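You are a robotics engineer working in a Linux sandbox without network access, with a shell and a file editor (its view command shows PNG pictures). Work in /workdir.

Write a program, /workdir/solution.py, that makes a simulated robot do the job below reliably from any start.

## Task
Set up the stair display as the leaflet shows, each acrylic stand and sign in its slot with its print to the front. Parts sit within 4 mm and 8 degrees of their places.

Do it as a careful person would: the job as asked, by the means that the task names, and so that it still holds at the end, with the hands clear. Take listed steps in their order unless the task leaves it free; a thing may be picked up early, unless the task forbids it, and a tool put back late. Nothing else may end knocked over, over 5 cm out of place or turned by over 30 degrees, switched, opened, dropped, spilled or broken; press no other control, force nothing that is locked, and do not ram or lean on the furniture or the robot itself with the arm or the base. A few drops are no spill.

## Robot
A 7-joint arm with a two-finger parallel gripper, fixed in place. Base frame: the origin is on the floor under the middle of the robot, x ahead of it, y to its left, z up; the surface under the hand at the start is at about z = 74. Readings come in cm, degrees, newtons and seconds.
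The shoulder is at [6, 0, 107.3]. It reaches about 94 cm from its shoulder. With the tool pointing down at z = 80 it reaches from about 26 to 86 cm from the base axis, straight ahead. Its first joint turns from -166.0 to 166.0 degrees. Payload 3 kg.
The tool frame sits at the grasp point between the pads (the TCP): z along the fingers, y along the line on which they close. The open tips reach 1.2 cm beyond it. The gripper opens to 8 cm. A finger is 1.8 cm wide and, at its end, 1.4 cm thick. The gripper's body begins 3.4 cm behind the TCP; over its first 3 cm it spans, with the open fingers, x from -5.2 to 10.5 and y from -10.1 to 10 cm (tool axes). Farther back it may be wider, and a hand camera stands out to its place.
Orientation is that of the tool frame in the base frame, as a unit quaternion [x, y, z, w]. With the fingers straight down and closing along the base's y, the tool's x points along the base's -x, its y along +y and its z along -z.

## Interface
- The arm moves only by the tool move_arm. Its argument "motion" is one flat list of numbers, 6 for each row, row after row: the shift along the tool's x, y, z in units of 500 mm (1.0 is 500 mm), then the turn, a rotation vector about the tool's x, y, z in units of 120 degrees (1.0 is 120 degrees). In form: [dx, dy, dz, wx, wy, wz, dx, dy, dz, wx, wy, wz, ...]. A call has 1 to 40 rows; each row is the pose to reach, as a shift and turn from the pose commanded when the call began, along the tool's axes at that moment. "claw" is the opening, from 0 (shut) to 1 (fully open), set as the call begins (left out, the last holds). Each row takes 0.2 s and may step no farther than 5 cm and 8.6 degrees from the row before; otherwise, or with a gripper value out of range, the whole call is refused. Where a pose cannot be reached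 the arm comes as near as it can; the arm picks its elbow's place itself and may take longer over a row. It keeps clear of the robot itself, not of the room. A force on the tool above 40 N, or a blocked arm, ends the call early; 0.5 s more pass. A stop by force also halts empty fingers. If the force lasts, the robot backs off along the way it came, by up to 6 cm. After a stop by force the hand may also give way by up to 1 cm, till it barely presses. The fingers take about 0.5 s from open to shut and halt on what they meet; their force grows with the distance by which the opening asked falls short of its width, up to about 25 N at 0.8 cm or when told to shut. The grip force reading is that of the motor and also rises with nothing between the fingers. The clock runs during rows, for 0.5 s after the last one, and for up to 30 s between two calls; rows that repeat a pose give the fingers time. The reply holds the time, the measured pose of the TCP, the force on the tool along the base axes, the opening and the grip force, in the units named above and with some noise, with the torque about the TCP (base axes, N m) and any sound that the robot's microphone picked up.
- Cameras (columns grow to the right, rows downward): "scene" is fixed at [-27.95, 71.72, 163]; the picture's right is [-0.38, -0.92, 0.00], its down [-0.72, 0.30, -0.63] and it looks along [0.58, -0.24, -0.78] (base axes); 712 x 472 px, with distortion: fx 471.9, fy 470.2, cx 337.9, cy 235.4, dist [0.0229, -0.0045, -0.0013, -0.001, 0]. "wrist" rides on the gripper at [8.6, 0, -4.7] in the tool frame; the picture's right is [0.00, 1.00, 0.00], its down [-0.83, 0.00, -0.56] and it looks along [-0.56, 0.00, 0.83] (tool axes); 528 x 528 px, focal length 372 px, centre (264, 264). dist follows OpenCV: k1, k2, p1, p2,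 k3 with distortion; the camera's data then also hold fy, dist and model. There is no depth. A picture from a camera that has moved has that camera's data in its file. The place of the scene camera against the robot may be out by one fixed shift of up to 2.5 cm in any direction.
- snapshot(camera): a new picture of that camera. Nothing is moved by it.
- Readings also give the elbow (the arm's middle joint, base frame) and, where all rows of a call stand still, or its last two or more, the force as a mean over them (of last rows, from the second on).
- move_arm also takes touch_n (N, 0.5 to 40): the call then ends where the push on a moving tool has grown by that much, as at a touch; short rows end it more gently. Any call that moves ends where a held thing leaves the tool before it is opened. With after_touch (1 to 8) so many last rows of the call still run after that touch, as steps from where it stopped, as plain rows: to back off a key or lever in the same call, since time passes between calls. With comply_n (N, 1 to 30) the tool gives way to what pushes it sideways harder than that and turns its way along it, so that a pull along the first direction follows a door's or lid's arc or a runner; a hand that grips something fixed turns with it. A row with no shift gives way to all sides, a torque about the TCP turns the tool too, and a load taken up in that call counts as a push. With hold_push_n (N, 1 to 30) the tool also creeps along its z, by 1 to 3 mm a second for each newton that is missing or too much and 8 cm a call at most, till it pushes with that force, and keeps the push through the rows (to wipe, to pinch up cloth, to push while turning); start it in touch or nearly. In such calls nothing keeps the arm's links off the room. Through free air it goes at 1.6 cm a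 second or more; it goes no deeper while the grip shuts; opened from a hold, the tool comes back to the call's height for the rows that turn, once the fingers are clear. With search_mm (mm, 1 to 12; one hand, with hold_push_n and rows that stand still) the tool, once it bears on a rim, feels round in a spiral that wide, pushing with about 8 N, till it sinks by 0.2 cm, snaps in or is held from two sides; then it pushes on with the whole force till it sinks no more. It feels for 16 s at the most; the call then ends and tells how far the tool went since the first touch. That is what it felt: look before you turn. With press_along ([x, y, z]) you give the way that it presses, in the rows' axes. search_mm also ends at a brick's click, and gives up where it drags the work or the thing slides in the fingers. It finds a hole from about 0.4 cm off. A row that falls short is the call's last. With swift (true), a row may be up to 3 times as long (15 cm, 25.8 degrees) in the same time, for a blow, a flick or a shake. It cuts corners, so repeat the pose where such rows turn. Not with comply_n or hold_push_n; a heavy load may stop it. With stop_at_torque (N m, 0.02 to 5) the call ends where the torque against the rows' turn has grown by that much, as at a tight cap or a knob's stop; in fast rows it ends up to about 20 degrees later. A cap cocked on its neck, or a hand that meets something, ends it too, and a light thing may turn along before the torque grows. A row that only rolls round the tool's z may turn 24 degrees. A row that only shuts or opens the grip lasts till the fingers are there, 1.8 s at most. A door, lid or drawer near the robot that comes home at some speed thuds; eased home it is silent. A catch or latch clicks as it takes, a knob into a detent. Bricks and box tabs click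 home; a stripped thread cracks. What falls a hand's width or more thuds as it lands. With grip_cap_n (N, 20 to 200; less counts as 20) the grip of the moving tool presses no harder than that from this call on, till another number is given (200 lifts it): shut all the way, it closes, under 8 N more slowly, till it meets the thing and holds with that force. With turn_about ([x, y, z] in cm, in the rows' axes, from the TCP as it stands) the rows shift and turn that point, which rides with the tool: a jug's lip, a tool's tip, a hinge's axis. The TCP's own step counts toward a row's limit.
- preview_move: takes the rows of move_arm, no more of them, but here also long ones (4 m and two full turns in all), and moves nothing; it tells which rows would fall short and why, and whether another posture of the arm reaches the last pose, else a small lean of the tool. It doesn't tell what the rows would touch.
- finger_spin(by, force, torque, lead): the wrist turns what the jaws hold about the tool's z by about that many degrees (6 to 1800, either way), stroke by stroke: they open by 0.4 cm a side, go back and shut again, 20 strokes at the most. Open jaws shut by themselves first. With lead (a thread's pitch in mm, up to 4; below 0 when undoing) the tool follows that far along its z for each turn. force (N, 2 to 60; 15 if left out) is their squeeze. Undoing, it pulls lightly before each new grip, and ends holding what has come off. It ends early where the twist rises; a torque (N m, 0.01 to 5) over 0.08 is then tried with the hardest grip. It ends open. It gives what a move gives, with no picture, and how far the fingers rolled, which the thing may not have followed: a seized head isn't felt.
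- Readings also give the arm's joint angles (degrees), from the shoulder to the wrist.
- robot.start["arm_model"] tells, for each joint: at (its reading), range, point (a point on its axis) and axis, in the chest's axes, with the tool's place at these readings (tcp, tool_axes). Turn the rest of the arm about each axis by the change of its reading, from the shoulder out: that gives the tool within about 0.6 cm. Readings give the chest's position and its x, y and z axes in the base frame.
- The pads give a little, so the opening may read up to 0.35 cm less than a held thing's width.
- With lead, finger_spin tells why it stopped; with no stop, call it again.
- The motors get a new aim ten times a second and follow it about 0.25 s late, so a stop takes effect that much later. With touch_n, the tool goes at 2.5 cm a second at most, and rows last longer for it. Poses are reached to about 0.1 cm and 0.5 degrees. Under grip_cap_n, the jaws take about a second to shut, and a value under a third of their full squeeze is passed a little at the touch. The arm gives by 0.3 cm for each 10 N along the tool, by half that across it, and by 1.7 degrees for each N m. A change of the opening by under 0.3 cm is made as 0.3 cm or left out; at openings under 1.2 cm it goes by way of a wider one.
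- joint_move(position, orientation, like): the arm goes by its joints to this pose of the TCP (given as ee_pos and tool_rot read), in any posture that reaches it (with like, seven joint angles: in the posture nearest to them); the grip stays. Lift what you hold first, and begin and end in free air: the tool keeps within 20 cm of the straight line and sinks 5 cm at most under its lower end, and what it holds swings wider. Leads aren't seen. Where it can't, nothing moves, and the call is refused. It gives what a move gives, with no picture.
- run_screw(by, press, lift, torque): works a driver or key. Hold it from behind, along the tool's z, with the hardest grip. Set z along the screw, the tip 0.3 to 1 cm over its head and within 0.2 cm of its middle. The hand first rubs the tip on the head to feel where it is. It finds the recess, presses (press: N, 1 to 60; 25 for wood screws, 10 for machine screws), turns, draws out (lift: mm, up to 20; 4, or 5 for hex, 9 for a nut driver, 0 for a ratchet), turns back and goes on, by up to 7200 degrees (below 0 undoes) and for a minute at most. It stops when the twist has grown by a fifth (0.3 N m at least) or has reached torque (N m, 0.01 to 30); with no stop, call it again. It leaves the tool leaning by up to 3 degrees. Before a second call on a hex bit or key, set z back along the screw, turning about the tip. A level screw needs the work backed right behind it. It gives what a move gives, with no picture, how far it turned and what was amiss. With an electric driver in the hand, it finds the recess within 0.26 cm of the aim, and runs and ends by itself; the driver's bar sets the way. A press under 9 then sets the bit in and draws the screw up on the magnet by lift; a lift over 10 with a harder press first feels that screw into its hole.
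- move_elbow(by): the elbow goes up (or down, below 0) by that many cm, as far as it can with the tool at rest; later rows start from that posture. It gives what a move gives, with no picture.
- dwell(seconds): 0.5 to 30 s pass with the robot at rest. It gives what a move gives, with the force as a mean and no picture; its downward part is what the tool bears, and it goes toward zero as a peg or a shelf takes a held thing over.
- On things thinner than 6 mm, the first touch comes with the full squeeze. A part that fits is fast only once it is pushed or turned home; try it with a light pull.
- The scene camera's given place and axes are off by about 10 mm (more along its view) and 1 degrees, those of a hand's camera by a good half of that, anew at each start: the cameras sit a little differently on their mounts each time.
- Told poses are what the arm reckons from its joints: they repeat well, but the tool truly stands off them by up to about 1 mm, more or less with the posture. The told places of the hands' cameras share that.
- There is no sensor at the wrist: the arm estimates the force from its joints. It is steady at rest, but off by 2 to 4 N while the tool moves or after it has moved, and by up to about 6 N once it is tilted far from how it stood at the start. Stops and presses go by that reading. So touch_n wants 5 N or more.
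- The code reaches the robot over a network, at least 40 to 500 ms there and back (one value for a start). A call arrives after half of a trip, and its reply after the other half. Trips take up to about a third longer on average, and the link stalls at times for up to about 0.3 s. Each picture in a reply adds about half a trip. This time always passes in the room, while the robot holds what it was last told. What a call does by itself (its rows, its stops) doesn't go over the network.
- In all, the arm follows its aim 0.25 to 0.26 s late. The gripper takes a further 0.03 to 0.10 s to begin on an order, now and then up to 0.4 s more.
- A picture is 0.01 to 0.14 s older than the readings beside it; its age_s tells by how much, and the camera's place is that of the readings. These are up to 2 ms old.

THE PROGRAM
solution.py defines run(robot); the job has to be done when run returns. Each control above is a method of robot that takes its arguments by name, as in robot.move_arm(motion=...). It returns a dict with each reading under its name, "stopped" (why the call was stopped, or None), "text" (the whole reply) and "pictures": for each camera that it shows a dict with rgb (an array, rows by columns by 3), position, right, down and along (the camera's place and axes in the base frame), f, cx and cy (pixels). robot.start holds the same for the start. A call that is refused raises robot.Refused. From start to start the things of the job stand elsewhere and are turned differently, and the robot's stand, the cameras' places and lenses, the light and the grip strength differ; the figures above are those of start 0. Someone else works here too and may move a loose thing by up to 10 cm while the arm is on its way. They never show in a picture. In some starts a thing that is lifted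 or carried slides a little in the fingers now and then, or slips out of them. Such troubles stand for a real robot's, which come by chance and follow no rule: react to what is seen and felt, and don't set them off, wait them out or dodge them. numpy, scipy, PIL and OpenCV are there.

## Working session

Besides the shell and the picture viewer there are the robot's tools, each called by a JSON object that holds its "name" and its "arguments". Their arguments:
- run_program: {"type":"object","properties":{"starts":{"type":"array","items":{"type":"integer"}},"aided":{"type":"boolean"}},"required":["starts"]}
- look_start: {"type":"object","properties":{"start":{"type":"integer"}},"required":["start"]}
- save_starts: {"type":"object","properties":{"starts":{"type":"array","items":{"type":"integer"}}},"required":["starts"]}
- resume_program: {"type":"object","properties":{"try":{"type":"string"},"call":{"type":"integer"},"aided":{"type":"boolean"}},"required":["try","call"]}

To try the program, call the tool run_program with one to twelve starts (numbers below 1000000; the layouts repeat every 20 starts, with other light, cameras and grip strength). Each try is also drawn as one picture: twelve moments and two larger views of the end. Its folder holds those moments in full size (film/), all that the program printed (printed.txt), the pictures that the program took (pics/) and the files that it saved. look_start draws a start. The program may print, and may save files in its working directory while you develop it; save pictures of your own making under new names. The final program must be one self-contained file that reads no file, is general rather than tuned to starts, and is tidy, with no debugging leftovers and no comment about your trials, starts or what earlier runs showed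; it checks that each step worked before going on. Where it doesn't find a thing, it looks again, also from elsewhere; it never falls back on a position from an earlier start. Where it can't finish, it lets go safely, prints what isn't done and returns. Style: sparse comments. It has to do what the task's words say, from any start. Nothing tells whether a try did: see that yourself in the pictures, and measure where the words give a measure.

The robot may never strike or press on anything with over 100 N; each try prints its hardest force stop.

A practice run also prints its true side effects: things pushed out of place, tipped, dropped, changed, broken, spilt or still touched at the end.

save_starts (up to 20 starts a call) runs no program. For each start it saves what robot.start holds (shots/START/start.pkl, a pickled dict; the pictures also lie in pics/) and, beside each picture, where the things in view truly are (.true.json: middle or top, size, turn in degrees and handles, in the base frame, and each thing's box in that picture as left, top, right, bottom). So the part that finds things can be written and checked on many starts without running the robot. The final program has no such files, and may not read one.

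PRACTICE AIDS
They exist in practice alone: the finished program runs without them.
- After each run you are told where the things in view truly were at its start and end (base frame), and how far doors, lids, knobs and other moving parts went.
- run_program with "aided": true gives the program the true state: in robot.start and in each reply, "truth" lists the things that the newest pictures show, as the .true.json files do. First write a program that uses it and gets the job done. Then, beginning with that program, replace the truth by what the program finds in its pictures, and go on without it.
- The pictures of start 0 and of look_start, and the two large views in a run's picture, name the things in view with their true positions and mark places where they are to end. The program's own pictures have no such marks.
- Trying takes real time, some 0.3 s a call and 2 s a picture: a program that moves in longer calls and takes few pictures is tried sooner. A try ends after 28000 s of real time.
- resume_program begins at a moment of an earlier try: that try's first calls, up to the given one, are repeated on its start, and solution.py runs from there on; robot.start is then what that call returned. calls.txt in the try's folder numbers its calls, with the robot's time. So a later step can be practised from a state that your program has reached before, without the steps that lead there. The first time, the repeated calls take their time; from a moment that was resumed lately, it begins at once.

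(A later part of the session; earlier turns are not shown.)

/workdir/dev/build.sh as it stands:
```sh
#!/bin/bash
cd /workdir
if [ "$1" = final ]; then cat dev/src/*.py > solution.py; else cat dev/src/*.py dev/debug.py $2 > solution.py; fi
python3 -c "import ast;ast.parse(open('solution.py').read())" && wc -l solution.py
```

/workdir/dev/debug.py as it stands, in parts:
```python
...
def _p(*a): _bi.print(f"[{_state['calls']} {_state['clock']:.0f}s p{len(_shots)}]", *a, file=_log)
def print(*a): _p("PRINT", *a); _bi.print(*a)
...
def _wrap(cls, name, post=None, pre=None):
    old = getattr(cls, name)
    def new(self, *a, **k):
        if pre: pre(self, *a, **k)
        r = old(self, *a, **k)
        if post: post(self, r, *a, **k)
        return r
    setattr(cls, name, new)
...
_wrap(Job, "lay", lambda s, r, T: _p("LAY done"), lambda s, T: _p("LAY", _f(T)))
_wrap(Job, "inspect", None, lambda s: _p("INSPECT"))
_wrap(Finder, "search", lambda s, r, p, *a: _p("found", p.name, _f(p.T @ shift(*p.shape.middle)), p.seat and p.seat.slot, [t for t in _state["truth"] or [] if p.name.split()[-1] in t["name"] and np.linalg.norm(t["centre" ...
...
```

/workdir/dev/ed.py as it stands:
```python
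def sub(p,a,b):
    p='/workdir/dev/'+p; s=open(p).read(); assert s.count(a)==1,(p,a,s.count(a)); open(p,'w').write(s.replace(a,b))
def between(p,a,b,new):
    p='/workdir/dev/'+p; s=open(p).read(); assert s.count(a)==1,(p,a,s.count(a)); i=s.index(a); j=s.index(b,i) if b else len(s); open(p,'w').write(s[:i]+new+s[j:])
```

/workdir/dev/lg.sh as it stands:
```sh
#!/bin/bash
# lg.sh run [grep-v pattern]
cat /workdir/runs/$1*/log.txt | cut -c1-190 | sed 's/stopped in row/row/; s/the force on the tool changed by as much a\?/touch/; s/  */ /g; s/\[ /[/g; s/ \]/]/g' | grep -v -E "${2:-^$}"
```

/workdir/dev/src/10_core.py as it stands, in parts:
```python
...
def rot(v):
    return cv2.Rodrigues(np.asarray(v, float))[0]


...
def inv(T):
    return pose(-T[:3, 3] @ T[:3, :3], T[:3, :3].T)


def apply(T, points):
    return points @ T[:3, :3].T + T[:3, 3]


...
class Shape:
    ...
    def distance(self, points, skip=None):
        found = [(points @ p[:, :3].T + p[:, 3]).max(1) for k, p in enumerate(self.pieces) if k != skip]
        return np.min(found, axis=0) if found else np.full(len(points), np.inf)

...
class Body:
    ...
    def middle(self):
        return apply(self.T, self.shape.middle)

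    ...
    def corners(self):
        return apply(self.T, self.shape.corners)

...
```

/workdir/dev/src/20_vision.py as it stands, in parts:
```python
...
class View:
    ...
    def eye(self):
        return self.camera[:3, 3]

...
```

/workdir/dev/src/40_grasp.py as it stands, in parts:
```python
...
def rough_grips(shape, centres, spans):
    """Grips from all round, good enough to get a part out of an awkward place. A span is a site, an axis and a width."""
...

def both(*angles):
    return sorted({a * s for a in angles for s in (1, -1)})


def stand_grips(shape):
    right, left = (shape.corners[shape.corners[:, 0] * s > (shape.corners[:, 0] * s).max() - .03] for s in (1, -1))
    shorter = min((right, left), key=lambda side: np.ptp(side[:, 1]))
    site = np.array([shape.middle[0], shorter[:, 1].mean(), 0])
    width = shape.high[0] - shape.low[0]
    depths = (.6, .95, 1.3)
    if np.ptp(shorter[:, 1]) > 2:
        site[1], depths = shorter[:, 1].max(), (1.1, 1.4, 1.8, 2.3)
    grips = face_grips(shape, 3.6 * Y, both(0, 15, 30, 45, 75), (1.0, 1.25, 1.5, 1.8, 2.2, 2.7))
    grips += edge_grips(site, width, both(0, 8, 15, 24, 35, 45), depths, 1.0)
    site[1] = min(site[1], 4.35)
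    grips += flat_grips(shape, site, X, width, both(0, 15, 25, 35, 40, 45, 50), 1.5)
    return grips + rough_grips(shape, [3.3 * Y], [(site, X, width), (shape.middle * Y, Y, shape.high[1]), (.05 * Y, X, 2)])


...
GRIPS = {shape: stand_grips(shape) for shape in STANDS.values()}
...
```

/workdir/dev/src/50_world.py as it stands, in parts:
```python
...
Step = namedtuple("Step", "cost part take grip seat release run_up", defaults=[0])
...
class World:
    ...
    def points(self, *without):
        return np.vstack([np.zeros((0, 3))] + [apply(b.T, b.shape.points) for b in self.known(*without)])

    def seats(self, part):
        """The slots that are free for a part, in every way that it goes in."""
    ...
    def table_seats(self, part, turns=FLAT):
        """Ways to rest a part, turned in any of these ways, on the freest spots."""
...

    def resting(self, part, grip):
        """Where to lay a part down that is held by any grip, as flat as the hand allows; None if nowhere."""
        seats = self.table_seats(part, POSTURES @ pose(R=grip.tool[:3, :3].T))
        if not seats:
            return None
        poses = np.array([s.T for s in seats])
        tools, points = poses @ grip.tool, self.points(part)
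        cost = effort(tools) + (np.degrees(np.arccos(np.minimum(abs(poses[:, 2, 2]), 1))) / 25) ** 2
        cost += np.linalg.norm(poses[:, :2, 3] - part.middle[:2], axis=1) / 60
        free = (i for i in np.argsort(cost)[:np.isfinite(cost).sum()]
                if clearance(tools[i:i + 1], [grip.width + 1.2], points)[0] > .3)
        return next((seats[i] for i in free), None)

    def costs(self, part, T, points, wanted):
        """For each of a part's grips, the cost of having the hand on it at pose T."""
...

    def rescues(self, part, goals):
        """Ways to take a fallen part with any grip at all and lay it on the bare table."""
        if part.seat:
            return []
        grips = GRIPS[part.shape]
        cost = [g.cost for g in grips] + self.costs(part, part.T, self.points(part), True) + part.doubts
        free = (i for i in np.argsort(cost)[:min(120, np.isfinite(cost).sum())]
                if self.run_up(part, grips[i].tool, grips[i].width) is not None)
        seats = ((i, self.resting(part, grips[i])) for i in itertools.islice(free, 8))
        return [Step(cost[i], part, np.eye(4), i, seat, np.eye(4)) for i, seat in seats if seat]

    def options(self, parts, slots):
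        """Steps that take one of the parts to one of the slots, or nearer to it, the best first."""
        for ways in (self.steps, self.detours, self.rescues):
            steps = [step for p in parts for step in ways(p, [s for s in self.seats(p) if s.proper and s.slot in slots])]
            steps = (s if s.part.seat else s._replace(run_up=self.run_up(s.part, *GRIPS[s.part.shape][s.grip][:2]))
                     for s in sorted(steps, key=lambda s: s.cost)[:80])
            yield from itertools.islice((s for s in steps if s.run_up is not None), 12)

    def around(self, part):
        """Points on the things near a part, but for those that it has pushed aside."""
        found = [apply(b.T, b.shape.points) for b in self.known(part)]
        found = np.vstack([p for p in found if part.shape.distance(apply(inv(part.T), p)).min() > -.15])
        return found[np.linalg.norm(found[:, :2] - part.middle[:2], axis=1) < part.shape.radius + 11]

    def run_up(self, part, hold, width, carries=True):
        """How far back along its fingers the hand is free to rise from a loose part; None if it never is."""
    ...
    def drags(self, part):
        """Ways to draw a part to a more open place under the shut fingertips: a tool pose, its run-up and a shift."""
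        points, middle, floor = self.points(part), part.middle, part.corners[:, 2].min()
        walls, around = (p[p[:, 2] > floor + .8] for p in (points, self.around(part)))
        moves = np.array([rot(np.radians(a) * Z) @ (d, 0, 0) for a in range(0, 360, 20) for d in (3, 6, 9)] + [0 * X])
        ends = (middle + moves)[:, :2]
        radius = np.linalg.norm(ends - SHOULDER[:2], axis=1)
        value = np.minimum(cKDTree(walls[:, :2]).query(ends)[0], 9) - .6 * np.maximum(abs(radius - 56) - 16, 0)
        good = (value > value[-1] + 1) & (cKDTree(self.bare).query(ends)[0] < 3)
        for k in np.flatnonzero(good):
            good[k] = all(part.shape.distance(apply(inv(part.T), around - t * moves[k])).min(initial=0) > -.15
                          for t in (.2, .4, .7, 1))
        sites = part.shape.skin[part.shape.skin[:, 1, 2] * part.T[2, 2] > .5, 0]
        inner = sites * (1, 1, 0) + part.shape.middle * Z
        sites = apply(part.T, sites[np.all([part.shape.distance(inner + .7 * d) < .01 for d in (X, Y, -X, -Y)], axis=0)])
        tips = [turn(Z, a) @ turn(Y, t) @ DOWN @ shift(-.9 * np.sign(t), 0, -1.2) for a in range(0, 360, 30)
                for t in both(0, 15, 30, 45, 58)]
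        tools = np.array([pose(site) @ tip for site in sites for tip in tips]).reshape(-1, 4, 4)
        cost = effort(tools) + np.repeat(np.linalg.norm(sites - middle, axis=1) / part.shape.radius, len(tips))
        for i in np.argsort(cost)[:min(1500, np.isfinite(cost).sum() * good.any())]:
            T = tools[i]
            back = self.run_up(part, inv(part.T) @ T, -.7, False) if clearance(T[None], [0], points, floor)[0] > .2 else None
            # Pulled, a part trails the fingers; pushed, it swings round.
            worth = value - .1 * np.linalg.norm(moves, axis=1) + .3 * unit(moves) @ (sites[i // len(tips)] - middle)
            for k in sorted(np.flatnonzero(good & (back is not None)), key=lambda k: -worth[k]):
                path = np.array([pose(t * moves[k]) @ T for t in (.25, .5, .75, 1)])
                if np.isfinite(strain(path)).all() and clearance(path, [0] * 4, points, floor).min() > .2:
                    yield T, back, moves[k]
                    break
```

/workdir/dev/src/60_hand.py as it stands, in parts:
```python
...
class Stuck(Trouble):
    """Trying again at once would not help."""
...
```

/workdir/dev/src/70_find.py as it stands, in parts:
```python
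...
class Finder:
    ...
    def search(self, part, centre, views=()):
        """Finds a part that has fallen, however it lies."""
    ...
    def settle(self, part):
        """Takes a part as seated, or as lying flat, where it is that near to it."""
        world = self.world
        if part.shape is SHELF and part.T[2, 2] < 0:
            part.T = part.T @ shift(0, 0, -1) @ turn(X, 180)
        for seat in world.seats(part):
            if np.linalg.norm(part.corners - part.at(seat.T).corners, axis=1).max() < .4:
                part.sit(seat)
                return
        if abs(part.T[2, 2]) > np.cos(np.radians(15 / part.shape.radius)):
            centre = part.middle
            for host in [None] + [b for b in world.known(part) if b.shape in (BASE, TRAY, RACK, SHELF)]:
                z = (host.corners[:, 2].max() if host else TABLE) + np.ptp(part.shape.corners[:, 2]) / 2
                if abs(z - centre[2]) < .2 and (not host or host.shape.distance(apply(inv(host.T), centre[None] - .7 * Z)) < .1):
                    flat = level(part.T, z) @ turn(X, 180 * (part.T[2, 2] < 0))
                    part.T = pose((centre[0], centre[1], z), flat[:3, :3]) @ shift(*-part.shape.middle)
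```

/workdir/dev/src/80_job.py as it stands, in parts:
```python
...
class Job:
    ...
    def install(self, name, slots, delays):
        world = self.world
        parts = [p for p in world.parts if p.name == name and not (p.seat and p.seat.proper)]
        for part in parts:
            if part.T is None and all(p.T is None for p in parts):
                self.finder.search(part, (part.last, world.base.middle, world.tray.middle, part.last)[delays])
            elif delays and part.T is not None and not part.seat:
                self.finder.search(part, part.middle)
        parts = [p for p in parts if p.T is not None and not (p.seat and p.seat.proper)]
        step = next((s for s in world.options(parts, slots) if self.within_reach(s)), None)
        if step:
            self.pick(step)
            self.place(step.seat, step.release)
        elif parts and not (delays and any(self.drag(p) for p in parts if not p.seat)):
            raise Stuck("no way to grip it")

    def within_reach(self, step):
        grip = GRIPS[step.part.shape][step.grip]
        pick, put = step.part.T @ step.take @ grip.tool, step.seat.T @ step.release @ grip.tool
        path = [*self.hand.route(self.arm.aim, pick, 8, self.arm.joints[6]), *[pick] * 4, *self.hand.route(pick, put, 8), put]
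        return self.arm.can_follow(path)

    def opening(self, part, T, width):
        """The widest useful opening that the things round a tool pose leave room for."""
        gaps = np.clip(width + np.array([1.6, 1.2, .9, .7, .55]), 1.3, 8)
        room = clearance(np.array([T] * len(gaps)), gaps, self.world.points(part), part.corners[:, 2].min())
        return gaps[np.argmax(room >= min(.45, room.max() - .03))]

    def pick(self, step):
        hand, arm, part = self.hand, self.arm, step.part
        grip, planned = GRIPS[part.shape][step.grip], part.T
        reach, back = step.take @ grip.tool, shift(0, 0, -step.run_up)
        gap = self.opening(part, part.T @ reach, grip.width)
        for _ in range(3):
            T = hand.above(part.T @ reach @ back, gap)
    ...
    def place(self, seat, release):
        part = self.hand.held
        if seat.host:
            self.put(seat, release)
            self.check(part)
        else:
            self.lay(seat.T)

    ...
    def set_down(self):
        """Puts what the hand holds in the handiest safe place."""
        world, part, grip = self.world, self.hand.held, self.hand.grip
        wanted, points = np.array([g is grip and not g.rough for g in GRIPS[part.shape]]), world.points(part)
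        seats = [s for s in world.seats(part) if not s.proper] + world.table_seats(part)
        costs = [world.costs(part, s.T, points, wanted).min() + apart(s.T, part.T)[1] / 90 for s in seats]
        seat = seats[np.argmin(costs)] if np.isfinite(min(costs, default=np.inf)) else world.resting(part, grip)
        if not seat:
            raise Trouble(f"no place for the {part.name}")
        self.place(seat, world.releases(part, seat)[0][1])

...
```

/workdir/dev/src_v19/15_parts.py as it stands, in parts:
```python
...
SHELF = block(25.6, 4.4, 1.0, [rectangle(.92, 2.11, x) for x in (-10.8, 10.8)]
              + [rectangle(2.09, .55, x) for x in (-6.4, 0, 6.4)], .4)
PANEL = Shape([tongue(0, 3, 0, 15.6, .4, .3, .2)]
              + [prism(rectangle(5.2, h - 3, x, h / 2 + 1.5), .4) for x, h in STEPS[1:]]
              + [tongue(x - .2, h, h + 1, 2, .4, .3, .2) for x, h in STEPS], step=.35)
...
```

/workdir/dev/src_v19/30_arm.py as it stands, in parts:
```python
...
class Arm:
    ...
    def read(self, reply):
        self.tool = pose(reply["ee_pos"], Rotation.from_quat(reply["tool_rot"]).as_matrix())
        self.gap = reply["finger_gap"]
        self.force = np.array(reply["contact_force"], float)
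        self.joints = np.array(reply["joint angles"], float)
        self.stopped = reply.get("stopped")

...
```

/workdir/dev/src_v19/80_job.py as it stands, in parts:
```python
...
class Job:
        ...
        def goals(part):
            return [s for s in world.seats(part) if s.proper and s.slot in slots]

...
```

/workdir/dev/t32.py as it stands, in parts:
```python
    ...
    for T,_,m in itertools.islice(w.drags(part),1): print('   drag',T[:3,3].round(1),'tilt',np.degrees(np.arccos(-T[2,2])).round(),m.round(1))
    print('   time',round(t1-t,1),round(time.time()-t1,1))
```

View /workdir/v/a.png

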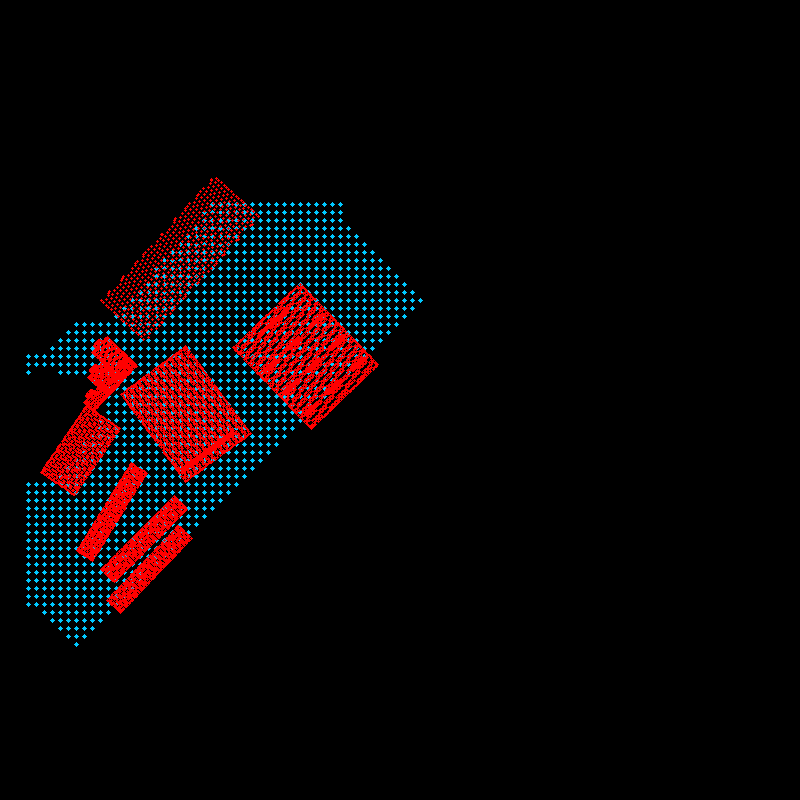

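```bash
cd /workdir && cat > /tmp/e5.py <<'EOF'
exec(open('/workdir/dev/ed.py').read())
W='src/50_world.py'; G='src/40_grasp.py'; J='src/80_job.py'
sub(W,'''- .6 * np.maximum(abs(radius - 56) - 16, 0)''','''- 2 * np.maximum(abs(radius - 56) - 18, 0)''')
sub('src/70_find.py','''if abs(z - centre[2]) < .2 and''','''if abs(z - centre[2]) < .3 and''')
sub(G,'''def both(*angles):''','''def diagonals(shape):
    """Spans across a small flat shape, slantwise, whose two ends the pads can hold."""
    spans = []
    for angle in (20, 40, 60, 120, 140, 160):
        axis = rot(np.radians(angle) * Z) @ X
        ends = shape.corners[np.argsort(shape.corners @ axis)[[0, -1]]] * (1, 1, 0)
        if np.linalg.norm(np.cross(ends[1] - ends[0], axis)) < 1.2:
            spans.append((ends.mean(0), axis, (ends[1] - ends[0]) @ axis))
    return spans


def both(*angles):''')
sub(G,'''    return grips + rough_grips(shape, [3.3 * Y], [(site, X, width), (shape.middle * Y, Y, shape.high[1]), (.05 * Y, X, 2)])''',
'''    spans = [(site, X, width), (shape.middle * Y, Y, shape.high[1]), (.05 * Y, X, 2), *diagonals(shape)]
    return grips + rough_grips(shape, [3.3 * Y], spans)''')
sub(W,'''    def around(self, part):''','''    def blockers(self, part):
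        """The fewest seated parts, the last to go in first, that keep the hand from a fallen part."""
        def free_without(parts):
            poses = [p.T for p in parts]
            for p in parts:
                p.T = None
            free = next(self.loose_grips(part), None) is not None
            for p, T in zip(parts, poses):
                p.T = T
            return free

        out = sorted((p for p in self.parts if p.seat and p.seat.proper and p.shape is not PANEL),
                     key=lambda p: (p.shape is not SHELF, p.middle[2]))
        if not free_without(out):
            return []
        for p in list(out):
            under = any(q is p.host or q.shape is p.shape is SHELF and q.middle[2] < p.middle[2] for q in out)
            if not under and free_without([q for q in out if q is not p]):
                out.remove(p)
        return out[::-1]

    def around(self, part):''')
between(W,'''    def rescues(self, part, goals):''','''    def options(''','''    def loose_grips(self, part):
        """Any grips at all with which a fallen part can be lifted out, with their costs, the best first."""
        grips = GRIPS[part.shape]
        cost = [g.cost for g in grips] + self.costs(part, part.T, self.points(part), True) + part.doubts
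        return ((cost[i], i) for i in np.argsort(cost)[:min(120, np.isfinite(cost).sum())]
                if self.run_up(part, grips[i].tool, grips[i].width) is not None)

    def rescues(self, part, goals):
        """Ways to take a fallen part as it comes and lay it on the bare table."""
        steps = [Step(cost, part, np.eye(4), i, self.resting(part, GRIPS[part.shape][i]), np.eye(4))
                 for cost, i in (() if part.seat else itertools.islice(self.loose_grips(part), 8))]
        return [s for s in steps if s.seat]

''')
between(W,'''    def options(''','''    def blockers(''','''    def options(self, parts, goals, ways):
        """Steps for any of the parts that the hand has room for, those of the first ways first."""
        for way in ways:
            steps = sorted((s for p in parts for s in way(p, goals(p))), key=lambda s: s.cost)
            steps = (s if s.part.seat else s._replace(run_up=self.run_up(s.part, *GRIPS[s.part.shape][s.grip][:2]))
                     for s in steps[:80])
            yield from itertools.islice((s for s in steps if s.run_up is not None), 12)

''')
between(J,'''        parts = [p for p in parts if p.T is not None and not (p.seat''','''    def within_reach(''','''        parts = [p for p in parts if p.T is not None and not (p.seat and p.seat.proper)]
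        if not parts or self.carry(parts, lambda p: [s for s in world.seats(p) if s.proper and s.slot in slots],
                                   world.steps, world.detours, world.rescues):
            return
        fallen = [p for p in parts if not p.seat]
        if not (delays and any(map(self.drag, fallen)) or delays > 1 and any(map(self.uncover, fallen))):
            raise Stuck("no way to grip it")

    def carry(self, parts, goals, *ways):
        """Takes the best step that one of the ways offers; False if there is none."""
        step = next((s for s in self.world.options(parts, goals, ways) if self.within_reach(s)), None)
        if step:
            self.pick(step)
            self.place(step.seat, step.release)
        return step is not None

    def uncover(self, part):
        """Takes out again what keeps the hand from a fallen part, and gets that part into the open."""
        world = self.world
        blockers = world.blockers(part)
        if not blockers or not all(self.carry([p], world.spare_seats, world.steps) for p in blockers):
            return False
        self.finder.search(part, part.middle)
        return self.carry([part], world.spare_seats, world.steps, world.rescues)

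''')
sub(W,'''    def resting(self, part, grip):''','''    def spare_seats(self, part):
        """Places where a part may wait."""
        return [s for s in self.seats(part) if s.host in (self.tray, self.rack)] + self.table_seats(part)

    def resting(self, part, grip):''')
sub(J,'''        seats = [s for s in world.seats(part) if not s.proper] + world.table_seats(part)
''','''        seats = world.spare_seats(part)
''')
sub('debug.py','''_wrap(Job, "inspect"''','''_wrap(World, "blockers", lambda s, r, p: _p("BLOCKERS", p.name, [b.name for b in r]))
_wrap(Job, "inspect"''')
sub('t32.py','''    print('   time''','''    print('   blockers',[b.name for b in w.blockers(part)])
    print('   time''')
EOF
python3 /tmp/e5.py; python3 dev/t32.py 019_start81:192:bird 019_start89:100:bird; python3 dev/res.py 019_start80 32 "(50.5,79.6,76.6)" "side panel"
```

```text
[1546, 1210, 1546, 1210, 874, 1546, 1546, 1568, 1546, 1272, 1488, 1212]
019_start81:192:bird [40.1 45.6 76.4] spots [[5.0, 61.0], [73.0, 1.0], [-7.0, 69.0]]
   blockers ['star', 'fish', 'cloud', 'shelf']
   time 1.1 8.6
019_start89:100:bird [60.3  6.4 76.5] spots [[49.0, -35.0], [45.0, 51.0], [63.0, -35.0]]
   blockers []
   time 0.4 0.2
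2052 solution.py
call 100 ['side panel']
```

{"name": "resume_program", "arguments": {"try": "019_start80", "call": 100, "aided": true}}

```text
start 80: the program ran to its end; ended at 1304 s after 420 calls; force stops 1, the hardest at 40 N; side effects: none; picture: runs/023_start80/film.png
truly, at the start (base frame, cm): display base middle [46.6, 53.7, 75.1], turned 36.0 degrees; stepped side panel middle [35.7, 77.5, 80.6], turned -34.0 degrees; stepped side panel middle [39.1, 82.4, 80.6], turned -34.0 degrees; slotted shelf middle [7.8, 62.7, 74.5], turned -44.0 degrees; slotted shelf middle [15.3, 64.1, 74.5], turned -45.0 degrees; slotted shelf middle [22.1, 72.1, 74.5], turned -32.0 degrees; frog acrylic stand middle [58.6, 21.8, 77.9], turned -46.0 degrees; price sign middle [69.5, 21.2, 77.7], turned -46.0 degrees; bird acrylic stand middle [58.5, 32.8, 77.7], turned -46.0 degrees; cat acrylic stand middle [58.7, 10.8, 78.0], turned -46.0 degrees; rabbit acrylic stand middle [64.0, 27.0, 78.3], turned -46.0 degrees; bear acrylic stand middle [47.6, 22.4, 77.9], turned -46.0 degrees; cloud acrylic stand middle [64.1, 16.0, 77.7], turned -46.0 degrees; star acrylic stand middle [53.2, 16.6, 78.0], turned -46.0 degrees; fish acrylic stand middle [53.1, 27.5, 77.7], turned -46.0 degrees; name plate middle [69.3, 32.0, 77.0], turned -46.0 degrees
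truly, at the end (base frame, cm): display base middle [46.1, 51.4, 75.1], turned 43.0 degrees; stepped side panel middle [61.7, 62.6, 74.4], turned -47.0 degrees; stepped side panel middle [37.4, 44.9, 80.4], turned 133.0 degrees; slotted shelf middle [7.8, 62.7, 74.5], turned -44.0 degrees; slotted shelf middle [15.3, 64.1, 74.5], turned -45.0 degrees; slotted shelf middle [22.1, 72.1, 74.5], turned -32.0 degrees; frog acrylic stand middle [58.6, 21.8, 77.9], turned -46.0 degrees; price sign middle [69.5, 21.2, 77.7], turned -46.0 degrees; bird acrylic stand middle [58.5, 32.8, 77.7], turned -46.0 degrees; cat acrylic stand middle [58.7, 10.8, 78.0], turned -46.0 degrees; rabbit acrylic stand middle [64.0, 27.0, 78.3], turned -46.0 degrees; bear acrylic stand middle [47.6, 22.4, 77.9], turned -46.0 degrees; cloud acrylic stand middle [64.1, 16.0, 77.7], turned -46.0 degrees; star acrylic stand middle [53.2, 16.6, 78.0], turned -46.0 degrees; fish acrylic stand middle [53.1, 27.5, 77.7], turned -46.0 degrees; name plate middle [69.3, 32.0, 77.0], turned -46.0 degrees
side panel: no way to grip it
Not in place: side panel
```

```bash
cd /workdir && dev/lg.sh 023_start80 "fit |pose_from|SEARCH" | cut -c1-120 | head -60
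```

```text
[10 207s p5] found side panel [50.52 79.6 76.58] [3.2 13.6 -43.9] None [{'name': 'stepped side panel', 'centre': [50.6, 
[10 207s p5] PRINT side panel: no way to grip it
[20 223s p10] found side panel [50.52 79.61 76.58] [3.1 13.6 -43.9] None [{'name': 'stepped side panel', 'centre': [50.6
[25 235s p10] stop: row 6: touch [] [48.2, 73.85, 77.7] [-0.3, -0.4, 0.9] 0.0
[26 243s p10] push [55.07, 68.05, 75.84] [-2.5, 2.0, 2.8]
[37 263s p15] found side panel [56.81 74.95 74.4] [0. 0. -43.6] None [{'name': 'stepped side panel', 'centre': [56.9, 75
[37 263s p15] DRAG side panel True
[47 280s p20] found side panel [56.79 74.96 74.4] [0. 0. -43.6] None [{'name': 'stepped side panel', 'centre': [56.9, 75
[52 293s p20] stop: row 6: touch [] [51.33, 73.2, 76.33] [-0.2, 0.4, 1.1] 0.0
[53 297s p20] push [49.03, 71.32, 75.69] [0.7, 1.7, -0.4]
[64 325s p25] found side panel [55.76 73.15 74.4] [0. 0. -51.9] None [{'name': 'stepped side panel', 'centre': [55.8, 73
[64 325s p25] DRAG side panel True
[74 356s p30] found side panel [55.76 73.15 74.4] [0. 0. -51.9] None [{'name': 'stepped side panel', 'centre': [55.8, 73
[79 370s p30] stop: row 14: touch [] [48.83, 72.17, 75.84] [0.5, -0.6, -0.3] 0.0
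[80 373s p30] push [46.95, 70.49, 75.56] [7.7, 5.2, 8.6]
[91 402s p35] found side panel [55.9 73.11 74.4] [0. 0. -52.5] None [{'name': 'stepped side panel', 'centre': [56.0, 73.
[91 402s p35] DRAG side panel True
[101 433s p40] found side panel [55.9 73.12 74.4] [0. 0. -52.5] None [{'name': 'stepped side panel', 'centre': [56.0, 73
[106 446s p40] stop: row 7: touch [] [49.17, 71.72, 75.74] [-0.7, -0.4, 0.6] 0.0
[107 450s p40] push [47.11, 70.14, 75.55] [6.4, 5.4, 8.6]
[118 479s p45] found side panel [55.95 73.2 74.4] [0. 0. -52.8] None [{'name': 'stepped side panel', 'centre': [56.1, 73
[118 479s p45] DRAG side panel True
[128 513s p50] found side panel [55.97 73.19 74.4] [0. 0. -52.8] None [{'name': 'stepped side panel', 'centre': [56.1, 7
[133 527s p50] stop: row 6: touch [] [53.22, 68.46, 76.22] [-0.8, -0.5, 0.6] 0.0
[134 530s p50] push [54.7, 66.04, 76.22] [-1.6, 1.9, 7.4]
[145 558s p55] found side panel [57.48 70.62 74.4] [0. 0. -53.] None [{'name': 'stepped side panel', 'centre': [57.6, 70
[145 558s p55] DRAG side panel True
[155 589s p60] found side panel [57.48 70.62 74.4] [0. 0. -53.] None [{'name': 'stepped side panel', 'centre': [57.6, 70
[160 602s p60] stop: row 5: touch [] [56.16, 65.2, 76.23] [-1.8, -0.4, 0.9] 0.0
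[161 606s p60] push [57.64, 62.62, 76.24] [-1.9, 2.8, 7.1]
[172 634s p65] found side panel [58.26 68.37 74.4] [0. 0. -46.8] None [{'name': 'stepped side panel', 'centre': [58.3, 6
[172 634s p65] DRAG side panel True
[182 666s p70] found side panel [58.26 68.37 74.4] [0. 0. -46.8] None [{'name': 'stepped side panel', 'centre': [58.3, 6
[187 679s p70] stop: row 4: touch [] [56.5, 65.36, 76.25] [-1.6, 0.3, 1.8] 0.0
[188 683s p70] push [57.86, 63.11, 76.22] [-2.7, 5.7, 8.0]
[199 710s p75] found side panel [59.02 67.09 74.4] [0. 0. -42.6] None [{'name': 'stepped side panel', 'centre': [59.1, 6
[199 710s p75] DRAG side panel True
[209 740s p80] found side panel [59.01 67.11 74.4] [0. 0. -42.6] None [{'name': 'stepped side panel', 'centre': [59.1, 6
[214 756s p80] stop: row 5: touch [] [58.72, 64.67, 76.24] [-1.7, -0.8, 0.2] 0.0
[215 760s p80] push [55.83, 64.69, 76.22] [0.1, -2.8, 11.6]
[226 786s p85] found side panel [57.66 67.46 74.4] [0. 0. -45.8] None [{'name': 'stepped side panel', 'centre': [57.7, 6
[226 786s p85] DRAG side panel True
[236 815s p90] found side panel [57.67 67.46 74.4] [0. 0. -45.8] None [{'name': 'stepped side panel', 'centre': [57.7, 6
[241 828s p90] stop: row 4: touch [] [55.87, 65.36, 76.24] [-0.7, -0.3, 1.3] 0.0
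[242 831s p90] push [57.34, 62.91, 76.23] [-2.6, 4.1, 6.3]
[253 858s p95] found side panel [59. 66. 74.4] [0. 0. -45.8] None [{'name': 'stepped side panel', 'centre': [59.1, 66.2,
[253 858s p95] DRAG side panel True
[263 887s p100] found side panel [59.02 66. 74.4] [0. 0. -45.9] None [{'name': 'stepped side panel', 'centre': [59.1, 66
[268 900s p100] stop: row 5: touch [] [56.73, 64.4, 76.25] [-1.1, -0.1, 0.0] 0.0
[269 903s p100] push [58.12, 62.13, 76.23] [-1.2, 6.3, 8.3]
[280 931s p105] found side panel [60.35 64.39 74.4] [0. 0. -46.2] None [{'name': 'stepped side panel', 'centre': [60.4, 
[280 931s p105] DRAG side panel True
[290 959s p110] found side panel [60.38 64.41 74.4] [0. 0. -46.2] None [{'name': 'stepped side panel', 'centre': [60.4, 
[295 972s p110] stop: row 5: touch [] [58.08, 62.84, 76.25] [-0.9, -0.2, -0.4] 0.0
[296 975s p110] push [58.81, 61.53, 76.24] [0.5, -0.5, 0.2]
[296 975s p110] stop: row 12: the force on the tool passed its limit at [] [58.81, 61.53, 76.24] [0.5, -0.5, 0.2] 0.0
[307 1002s p115] found side panel [61.07 63.6 74.4] [0. 0. -46.4] None [{'name': 'stepped side panel', 'centre': [61.1, 
[307 1002s p115] DRAG side panel True
[317 1031s p120] found side panel [61.06 63.61 74.4] [0. 0. -46.4] None [{'name': 'stepped side panel', 'centre': [61.1,
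[322 1044s p120] stop: row 5: touch [] [58.81, 61.05, 76.24] [-3.5, -1.9, 6.1] 0.0
```

```bash
cd /workdir && cat > /tmp/e6.py <<'EOF'
exec(open('/workdir/dev/ed.py').read())
W='src/50_world.py'; G='src/40_grasp.py'; J='src/80_job.py'
sub(W,'''        walls, around = (p[p[:, 2] > floor + .8] for p in (points, self.around(part)))
''','''        walls, around = (p[p[:, 2] > floor + .3] for p in (points, self.around(part)))
''')
between(W,'''        for k in np.flatnonzero(good):
            good[k]''','''        sites = part.shape.skin''','''        for k in np.flatnonzero(good):
            room = [part.shape.distance(apply(inv(part.T), around - t * moves[k])).min(initial=1) for t in np.linspace(0, 1, 7)]
            good[k] = min(room) > min(room[0], .5) - .15
''')
sub(W,'''for a in range(0, 360, 20) for d in (3, 6, 9)]''','''for a in range(0, 360, 15) for d in (3, 6, 9)]''')
EOF
python3 /tmp/e6.py; python3 dev/t32.py 019_start80:32:panel 019_start89:63:cloud; python3 dev/res.py 019_start81 192 "(40.1,45.6,76.4)" "bird,star,fish,cloud,shelf"
```

```text
[1546, 1210, 1546, 1210, 874, 1546, 1546, 1568, 1546, 1272, 1488, 1212]
019_start80:32:panel [50.5 79.6 76.6] spots [[73.0, -3.0], [83.0, 7.0], [-3.0, 89.0]]
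   drag [48.2 73.9 77.3] tilt 30.0 [ 7.8 -4.5  0. ]
   blockers []
   time 0.0 0.2
019_start89:63:cloud [64.   2.8 78.4] spots [[49.0, -35.0], [63.0, -35.0], [45.0, 51.0]]
   cloud c1.5 w0.5 tcp[1.6 1.7 0. ] tilt1/30 None rel0.0/0 back 0 lean 60.0 [ 62. -33.]
   cloud c2.3 w0.5 tcp[0.8 0.4 0. ] tilt29/40 None rel0.0/0 back 0 lean 50.0 [ 64. -33.]
   blockers []
   time 4.0 1.8
2052 solution.py
call 580 ['rabbit', 'bird']
```

{"name": "resume_program", "arguments": {"try": "019_start81", "call": 580, "aided": true}}

```text
start 81: the program ran to its end; ended at 1833 s after 259 calls; force stops 0; side effects: stair rabbit on the floor; picture: runs/024_start81/film.png
truly, at the start (base frame, cm): display base middle [29.8, 47.8, 75.1], turned -140.0 degrees; stepped side panel middle [28.5, 81.0, 80.6], turned -51.0 degrees; stepped side panel middle [33.2, 84.8, 80.6], turned -51.0 degrees; slotted shelf middle [-0.5, 61.3, 74.5], turned -36.0 degrees; slotted shelf middle [8.3, 64.1, 74.5], turned -45.0 degrees; slotted shelf middle [15.7, 73.7, 74.5], turned -46.0 degrees; frog acrylic stand middle [52.6, 22.4, 77.9], turned -28.0 degrees; price sign middle [63.2, 25.2, 77.7], turned -28.0 degrees; bird acrylic stand middle [49.1, 32.8, 77.7], turned -28.0 degrees; cat acrylic stand middle [56.1, 12.0, 78.0], turned -28.0 degrees; rabbit acrylic stand middle [56.2, 29.0, 78.3], turned -28.0 degrees; bear acrylic stand middle [42.0, 19.6, 77.9], turned -28.0 degrees; cloud acrylic stand middle [59.7, 18.6, 77.7], turned -28.0 degrees; star acrylic stand middle [49.1, 15.8, 78.0], turned -28.0 degrees; fish acrylic stand middle [45.6, 26.1, 77.7], turned -28.0 degrees; name plate middle [59.6, 35.4, 77.0], turned -28.0 degrees
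truly, at the end (base frame, cm): display base middle [29.7, 47.8, 75.1], turned -140.0 degrees; stepped side panel middle [38.8, 53.8, 80.4], turned -50.0 degrees; stepped side panel middle [22.2, 40.0, 80.4], turned -50.0 degrees; slotted shelf middle [27.1, 51.0, 78.3], turned -140.0 degrees; slotted shelf middle [30.4, 47.1, 81.9], turned -140.0 degrees; slotted shelf middle [33.7, 43.1, 85.5], turned 40.0 degrees; frog acrylic stand middle [32.0, 55.1, 80.6], turned -140.0 degrees; price sign middle [63.2, 25.3, 77.7], turned -28.0 degrees; bird acrylic stand middle [22.2, 46.9, 80.5], turned -140.0 degrees; cat acrylic stand middle [54.1, 22.0, 76.3], turned 41.0 degrees; bear acrylic stand middle [25.5, 43.0, 84.2], turned -140.0 degrees; cloud acrylic stand middle [38.7, 47.2, 87.7], turned -140.0 degrees; star acrylic stand middle [33.7, 43.1, 88.0], turned -140.0 degrees; fish acrylic stand middle [28.7, 39.0, 87.7], turned -140.0 degrees; name plate middle [59.6, 35.5, 77.0], turned -28.0 degrees; small slotted block middle [30.9, 82.9, 75.1], turned -51.0 degrees
bird: no way to grip it
bird: no way to grip it
The display is set up.
```

```bash
cd /workdir && dev/lg.sh 024_start81 "fit |pose_from|held truth|picked" | cut -c1-150 | head -90
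```

```text
[0 0s p0] SEARCH bird [40.1 45.6 76.4]
[10 1315s p5] found bird [40.14 45.55 76.46] [170.1 58.9 0.] None [{'name': 'bird acrylic stand', 'centre': [40.1, 45.6, 76.4], 'size': [4.1, 0.5, 5.4
[10 1315s p5] PRINT bird: no way to grip it
[10 1315s p5] SEARCH bird [40.1 45.6 76.5]
[20 1346s p10] found bird [40.13 45.54 76.46] [170.1 58.8 0.] None [{'name': 'bird acrylic stand', 'centre': [40.1, 45.6, 76.4], 'size': [4.1, 0.5, 5.
[20 1346s p10] DRAG bird False
[20 1346s p10] PRINT bird: no way to grip it
[20 1346s p10] SEARCH bird [40.1 45.5 76.5]
[30 1376s p15] found bird [40.13 45.57 76.47] [170.1 58.8 0.] None [{'name': 'bird acrylic stand', 'centre': [40.1, 45.6, 76.4], 'size': [4.1, 0.5, 5.
[30 1376s p15] DRAG bird False
[30 1376s p15] BLOCKERS bird ['star', 'fish', 'cloud', 'shelf']
[31 1376s p15] STEP star c0.0 w0.5 tcp[0. 5. 0.] tilt0/0 -> ('tray', 7) False rel0.0/0 up0 
[42 1411s p17] insert True left 0.02 of - off [0.04 -0.04] [-1.8 -0.3 5.5]
[46 1414s p18] STEP fish c0.0 w0.5 tcp[0. 4.4 0.] tilt0/0 -> ('tray', 5) False rel0.0/0 up0 
[59 1440s p21] stop: row 9: touch [] [59.79, 18.6, 80.15] [-1.1, 0.3, -0.5] 0.49
[60 1442s p21] insert True left 0.06 of - off [-0. -0.03] [-1.8 -1.5 4.5]
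[64 1445s p22] STEP cloud c0.0 w0.5 tcp[0. 4.4 0.] tilt0/0 -> ('tray', 6) False rel0.0/0 up0 
[75 1469s p24] insert True left 0.04 of - off [-0.02 -0.02] [-1.3 -0.5 4.]
[79 1472s p25] STEP shelf c0.1 w4.4 tcp[0.1 0. 0.5] tilt12/12 -> None False rel0.0/0 up0 
[85 1484s p26] LAY [5. 61. 75.] [0. 0. 0.]
[89 1493s p27] stop: row 10: touch [] [5.15, 61.02, 75.5] [-0.8, -0.5, 1.3] 4.34
[92 1496s p28] LAY done
[92 1496s p28] SEARCH bird [40.1 45.6 76.5]
[102 1515s p33] found bird [40.12 45.56 76.48] [170.2 58.5 0.] None [{'name': 'bird acrylic stand', 'centre': [40.1, 45.6, 76.4], 'size': [4.1, 0.5, 5
[103 1515s p33] STEP bird c2.4 w5.0 tcp[-0.2 3. -1.2] tilt55/45 -> None False rel0.0/0 up0 rough
[110 1536s p34] LAY [7.21 81.65 74.32] [172.2 -7.5 -10.2]
[115 1552s p35] stop: row 6: touch [] [6.97, 78.86, 75.83] [-0.6, 2.2, 1.2] 4.87
[118 1555s p36] LAY done
[119 1555s p36] STEP shelf c0.1 w4.4 tcp[-0.1 0. 0.5] tilt12/12 -> ('step', 2) True rel0.0/0 up0 
[132 1579s p39] insert True left -0.04 of - off [-0.03 -0.] [-0.4 0.6 3.]
[136 1582s p40] STEP cloud c0.0 w0.5 tcp[0. 4.4 0.] tilt0/0 -> ('shelf', 2, 0) True rel0.0/0 up0 
[147 1605s p42] insert True left 0.08 of - off [-0.04 0.] [-1.9 2.7 3.8]
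[151 1608s p43] STEP star c0.0 w0.5 tcp[0. 5. 0.] tilt0/0 -> ('shelf', 2, 1) True rel0.0/0 up0 
[164 1634s p46] insert True left 0.03 of - off [-0.03 0.] [-1.2 -1.7 5.]
[168 1637s p47] STEP fish c0.0 w0.5 tcp[0. 4.4 0.] tilt0/0 -> ('shelf', 2, 2) True rel0.0/0 up0 
[181 1664s p50] insert True left 0.01 of - off [-0.05 0.02] [-2.1 -0.2 3.6]
[184 1667s p51] SEARCH bird [7. 79. 74.2]
[194 1696s p56] found bird [7.06 79. 74.25] [179.9 -7.2 -0.] None [{'name': 'bird acrylic stand', 'centre': [7.0, 79.0, 74.2], 'size': [4.1, 0.5, 5.4]
[195 1696s p56] STEP bird c24.7 w4.1 tcp[0. 3.7 -1.2] tilt15/15 -> None False rel0.0/0 up0 
[202 1717s p57] LAY [8.9 76.9 74.25] [-166.3 68.9 0.]
[206 1724s p58] stop: row 9: touch [] [6.33, 74.35, 75.39] [-0.8, -0.5, 1.8] 3.95
[209 1727s p59] LAY done
[209 1727s p59] SEARCH bird [7. 75. 74.2]
[219 1746s p64] found bird [7.05 75. 74.25] [166.1 -69.3 -0.] None [{'name': 'bird acrylic stand', 'centre': [7.0, 75.0, 74.2], 'size': [4.1, 0.5, 5.4
[220 1746s p64] STEP bird c18.0 w4.1 tcp[0. 4. -1.3] tilt50/40 -> ('tray', 1) False rel0.0/0 up0 
[232 1780s p66] insert True left 0.07 of - off [-0.05 -0.12] [-1.5 1.2 5.5]
[236 1783s p67] STEP bird c2.0 w4.1 tcp[0. 3.9 0.1] tilt24/24 -> ('shelf', 0, 2) True rel0.0/0 up0 
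[249 1808s p70] stop: row 5: touch [] [22.11, 47.0, 82.58] [-3.2, 0.2, 0.5] 4.03
[250 1810s p70] insert True left 0.02 of - off [-0.03 -0.02] [-1. 0. 5.]
[253 1813s p71] INSPECT
[259 1832s p73] PRINT The display is set up.
[259 1832s p73] real 550 cpu 72
```

```bash
cd /workdir && ls runs | tail -6 && cp -r dev/src dev/src_v20 && python3 dev/res.py 019_start89 63 "(64,2.8,78.4)" "cloud"
```

```text
019_start89
020_start80
021_start80
022_start80
023_start80
024_start81
2052 solution.py
call 234 ['cloud']
```

{"name": "resume_program", "arguments": {"try": "019_start89", "call": 234, "aided": true}}

```text
start 89: the program ran to its end; ended at 571 s after 63 calls; force stops 0; side effects: none; picture: runs/025_start89/film.png
truly, at the start (base frame, cm): display base middle [56.1, 21.5, 75.1], turned -87.0 degrees; stepped side panel middle [70.2, 54.2, 80.6], turned -84.0 degrees; stepped side panel middle [76.2, 54.8, 80.6], turned -84.0 degrees; slotted shelf middle [44.2, 52.1, 74.5], turned -91.0 degrees; slotted shelf middle [51.7, 56.0, 74.5], turned -86.0 degrees; slotted shelf middle [61.1, 50.8, 74.5], turned -100.0 degrees; frog acrylic stand middle [59.7, -7.1, 77.9], turned -88.0 degrees; price sign middle [67.4, -14.8, 77.7], turned -88.0 degrees; bird acrylic stand middle [66.9, 1.1, 77.7], turned -88.0 degrees; cat acrylic stand middle [52.4, -15.4, 78.0], turned -88.0 degrees; rabbit acrylic stand middle [67.2, -6.8, 78.3], turned -88.0 degrees; bear acrylic stand middle [51.9, 0.6, 77.9], turned -88.0 degrees; cloud acrylic stand middle [59.9, -15.1, 77.7], turned -88.0 degrees; star acrylic stand middle [52.2, -7.3, 78.0], turned -88.0 degrees; fish acrylic stand middle [59.4, 0.9, 77.7], turned -88.0 degrees; name plate middle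 [74.5, -6.6, 77.0], turned -88.0 degrees
truly, at the end (base frame, cm): display base middle [55.3, 21.5, 75.1], turned -86.0 degrees; stepped side panel middle [55.7, 32.3, 80.4], turned 4.0 degrees; stepped side panel middle [57.3, 10.8, 80.4], turned 4.0 degrees; slotted shelf middle [51.2, 21.2, 78.3], turned -86.0 degrees; slotted shelf middle [56.4, 21.6, 81.9], turned -86.0 degrees; slotted shelf middle [61.5, 21.9, 85.5], turned -86.0 degrees; frog acrylic stand middle [59.7, -7.1, 77.9], turned -88.0 degrees; price sign middle [67.4, -14.8, 77.7], turned -88.0 degrees; bird acrylic stand middle [66.9, 1.2, 77.7], turned -88.0 degrees; cat acrylic stand middle [52.4, -15.4, 78.0], turned -88.0 degrees; rabbit acrylic stand middle [67.2, -6.8, 78.3], turned -88.0 degrees; bear acrylic stand middle [51.9, 0.6, 77.9], turned -88.0 degrees; cloud acrylic stand middle [61.0, 28.3, 87.7], turned -85.0 degrees; star acrylic stand middle [52.2, -7.4, 78.0], turned -88.0 degrees; fish acrylic stand middle [59.4, 0.9, 77.7], turned -88.0 degrees; name plate middle [74.5, -6.6, 77.0], turned -88.0 degrees
The display is set up.
```

```bash
cd /workdir && dev/lg.sh 025_start89 "fit |pose_from|held truth" | cut -c1-150 | head -60
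```

```text
[0 0s p0] SEARCH cloud [64. 2.8 78.4]
[10 461s p5] found cloud [64.02 2.77 78.43] [-38. -84. 36.5] None [{'name': 'cloud acrylic stand', 'centre': [64.0, 2.7, 78.4], 'size': [4.7, 0.5, 5.4
[11 461s p5] STEP cloud c2.0 w0.5 tcp[1.6 1.7 0.] tilt3/30 -> None False rel0.0/0 up0 rough
[17 478s p6] picked gap 0.51 q [-19. 31. 22. 119. -26. 34. -67.]
[17 478s p6] LAY [62.33 -32.99 77.85] [-128.3 0. -52.4]
[21 488s p7] stop: row 10: touch [] [64.12, -34.6, 77.86] [2.3, -1.2, 1.5] 0.51
[24 493s p7] SEARCH cloud [63.2 -35. 76.2]
[34 513s p12] found cloud [63.17 -34.72 74.25] [180. 1.1 0.] None [{'name': 'cloud acrylic stand', 'centre': [63.2, -34.7, 74.2], 'size': [4.7, 0.5, 5
[34 513s p12] LAY done
[35 513s p12] STEP cloud c5.9 w4.7 tcp[0. 3.4 -1.3] tilt45/45 -> ('shelf', 2, 0) True rel0.0/0 up0 
[42 529s p13] picked gap 4.59 q [-40. 69. -3. 55. 34. 91. 37.]
[48 544s p14] stop: row 6: touch [] [62.38, 28.5, 89.49] [2.3, -1.9, 2.8] 4.59
[49 546s p14] stop: row 6: touch [] [62.36, 28.5, 89.47] [2.3, -1.1, 2.5] 4.59
[49 546s p14] insert False left 1.02 of - off [-0.69 -0.03] [2.3 -1.1 2.5]
[55 554s p15] insert True left 0.04 of - off [-0.06 -0.03] [3.5 0.1 6.3]
[58 557s p16] INSPECT
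[63 571s p18] PRINT The display is set up.
[63 571s p18] real 130 cpu 17
```

```bash
cd /workdir && dev/build.sh && grep -c LETGO solution.py; nproc; (python3 dev/t8.py cloud,star,fish,cat,rabbit,bear,frog,bird,price 600 601 602 603 604 605 606 607 608 609 > /tmp/p1.txt &  python3 dev/t8.py cloud,star,fish,cat,rabbit,bear,frog,bird,price 610 611 612 613 614 615 616 617 618 619 > /tmp/p2.txt; wait); tail -qn +2 /tmp/p1.txt /tmp/p2.txt
```

```text
2043 solution.py
0
2
600 8.0 0.4 13.1* 0.9 0.1 2.7 0.1 0.0 0.1 0.0 1.7 1.9 2.7 2.1 2.0 2.5 6.6
601 8.3 0.6 2.7 0.1 0.1 0.5 0.0 0.2 0.2 1.6 1.9 3.0 2.4 2.6 3.3 6.6
602 8.7 0.0 0.1 0.1 0.1 4.6 0.0 0.2 0.1 1.4 1.9 2.5 2.9 2.3 2.6 6.9
603 6.8 1.1 4.3 0.1 0.1 0.5 0.0 0.0 0.0 1.4 1.9 2.5 1.9 1.7 2.5 12.2
604 8.3 0.5 13.3* 0.0 0.1 0.1 1.0 0.0 0.3 0.2 1.7 1.9 2.5 2.8 2.4 2.5 6.6
605 8.0 0.0 0.1 0.1 0.1 0.1 0.0 0.1 0.0 1.7 1.9 2.5 2.5 2.0 2.5 6.7
606 8.8 0.4 1.7 0.1 0.5 1.3 0.0 0.1 0.0 1.4 1.9 2.5 2.9 2.2 2.7 7.0
607 7.6 0.4 1.6 0.1 0.1 0.6 0.0 0.0 0.0 1.7 1.9 2.5 1.8 1.6 2.5 7.3
608 7.6 0.0 0.2 0.1 0.1 0.1 0.0 0.1 0.0 1.4 1.9 2.6 2.6 2.8 2.7 6.7
609 8.1 0.4 1.6 0.1 0.2 0.7 0.0 0.2 0.1 1.4 1.9 2.5 3.0 5.5 2.9 7.2
610 7.7 0.0 0.3 0.1 0.1 0.5 0.0 0.2 0.0 1.4 1.9 2.5 2.5 2.0 2.5 6.6
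611 7.5 0.1 1.2 0.1 0.1 0.1 0.0 0.0 0.0 1.7 1.9 2.5 1.7 1.5 2.5 7.8
612 8.3 0.1 0.5 0.1 0.1 0.7 0.0 0.2 0.1 1.4 1.9 2.5 3.1 5.5 2.9 7.3
613 8.0 0.0 0.3 0.1 0.1 0.1 0.1 0.3 0.2 1.4 1.9 2.6 3.0 5.5 2.8 7.1
614 8.1 0.0 0.2 0.1 0.1 0.1 0.0 0.1 0.0 1.7 1.9 2.5 2.2 2.0 2.5 6.6
615 8.0 0.0 0.0 0.1 0.1 0.2 0.2 0.3 0.3 1.7 1.9 2.6 3.2 2.8 2.7 6.6
616 9.0 1.5 3.5 0.1 0.8 1.2 0.1 0.3 0.1 1.5 1.9 2.6 4.5 4.1 4.2 6.6
617 8.3 0.0 0.2 0.1 0.1 0.1 0.1 0.3 0.1 1.7 1.9 2.6 4.4 4.0 3.9 6.6
618 8.2 0.1 11.1* 0.0 0.1 0.2 0.7 0.0 0.0 0.0 1.7 1.9 2.5 1.7 1.6 2.5 6.9
619 6.5 0.0 0.7 0.1 0.9 0.1 0.3 0.2 0.2 1.7 1.9 2.5 6.5 2.6 3.6 7.1
```

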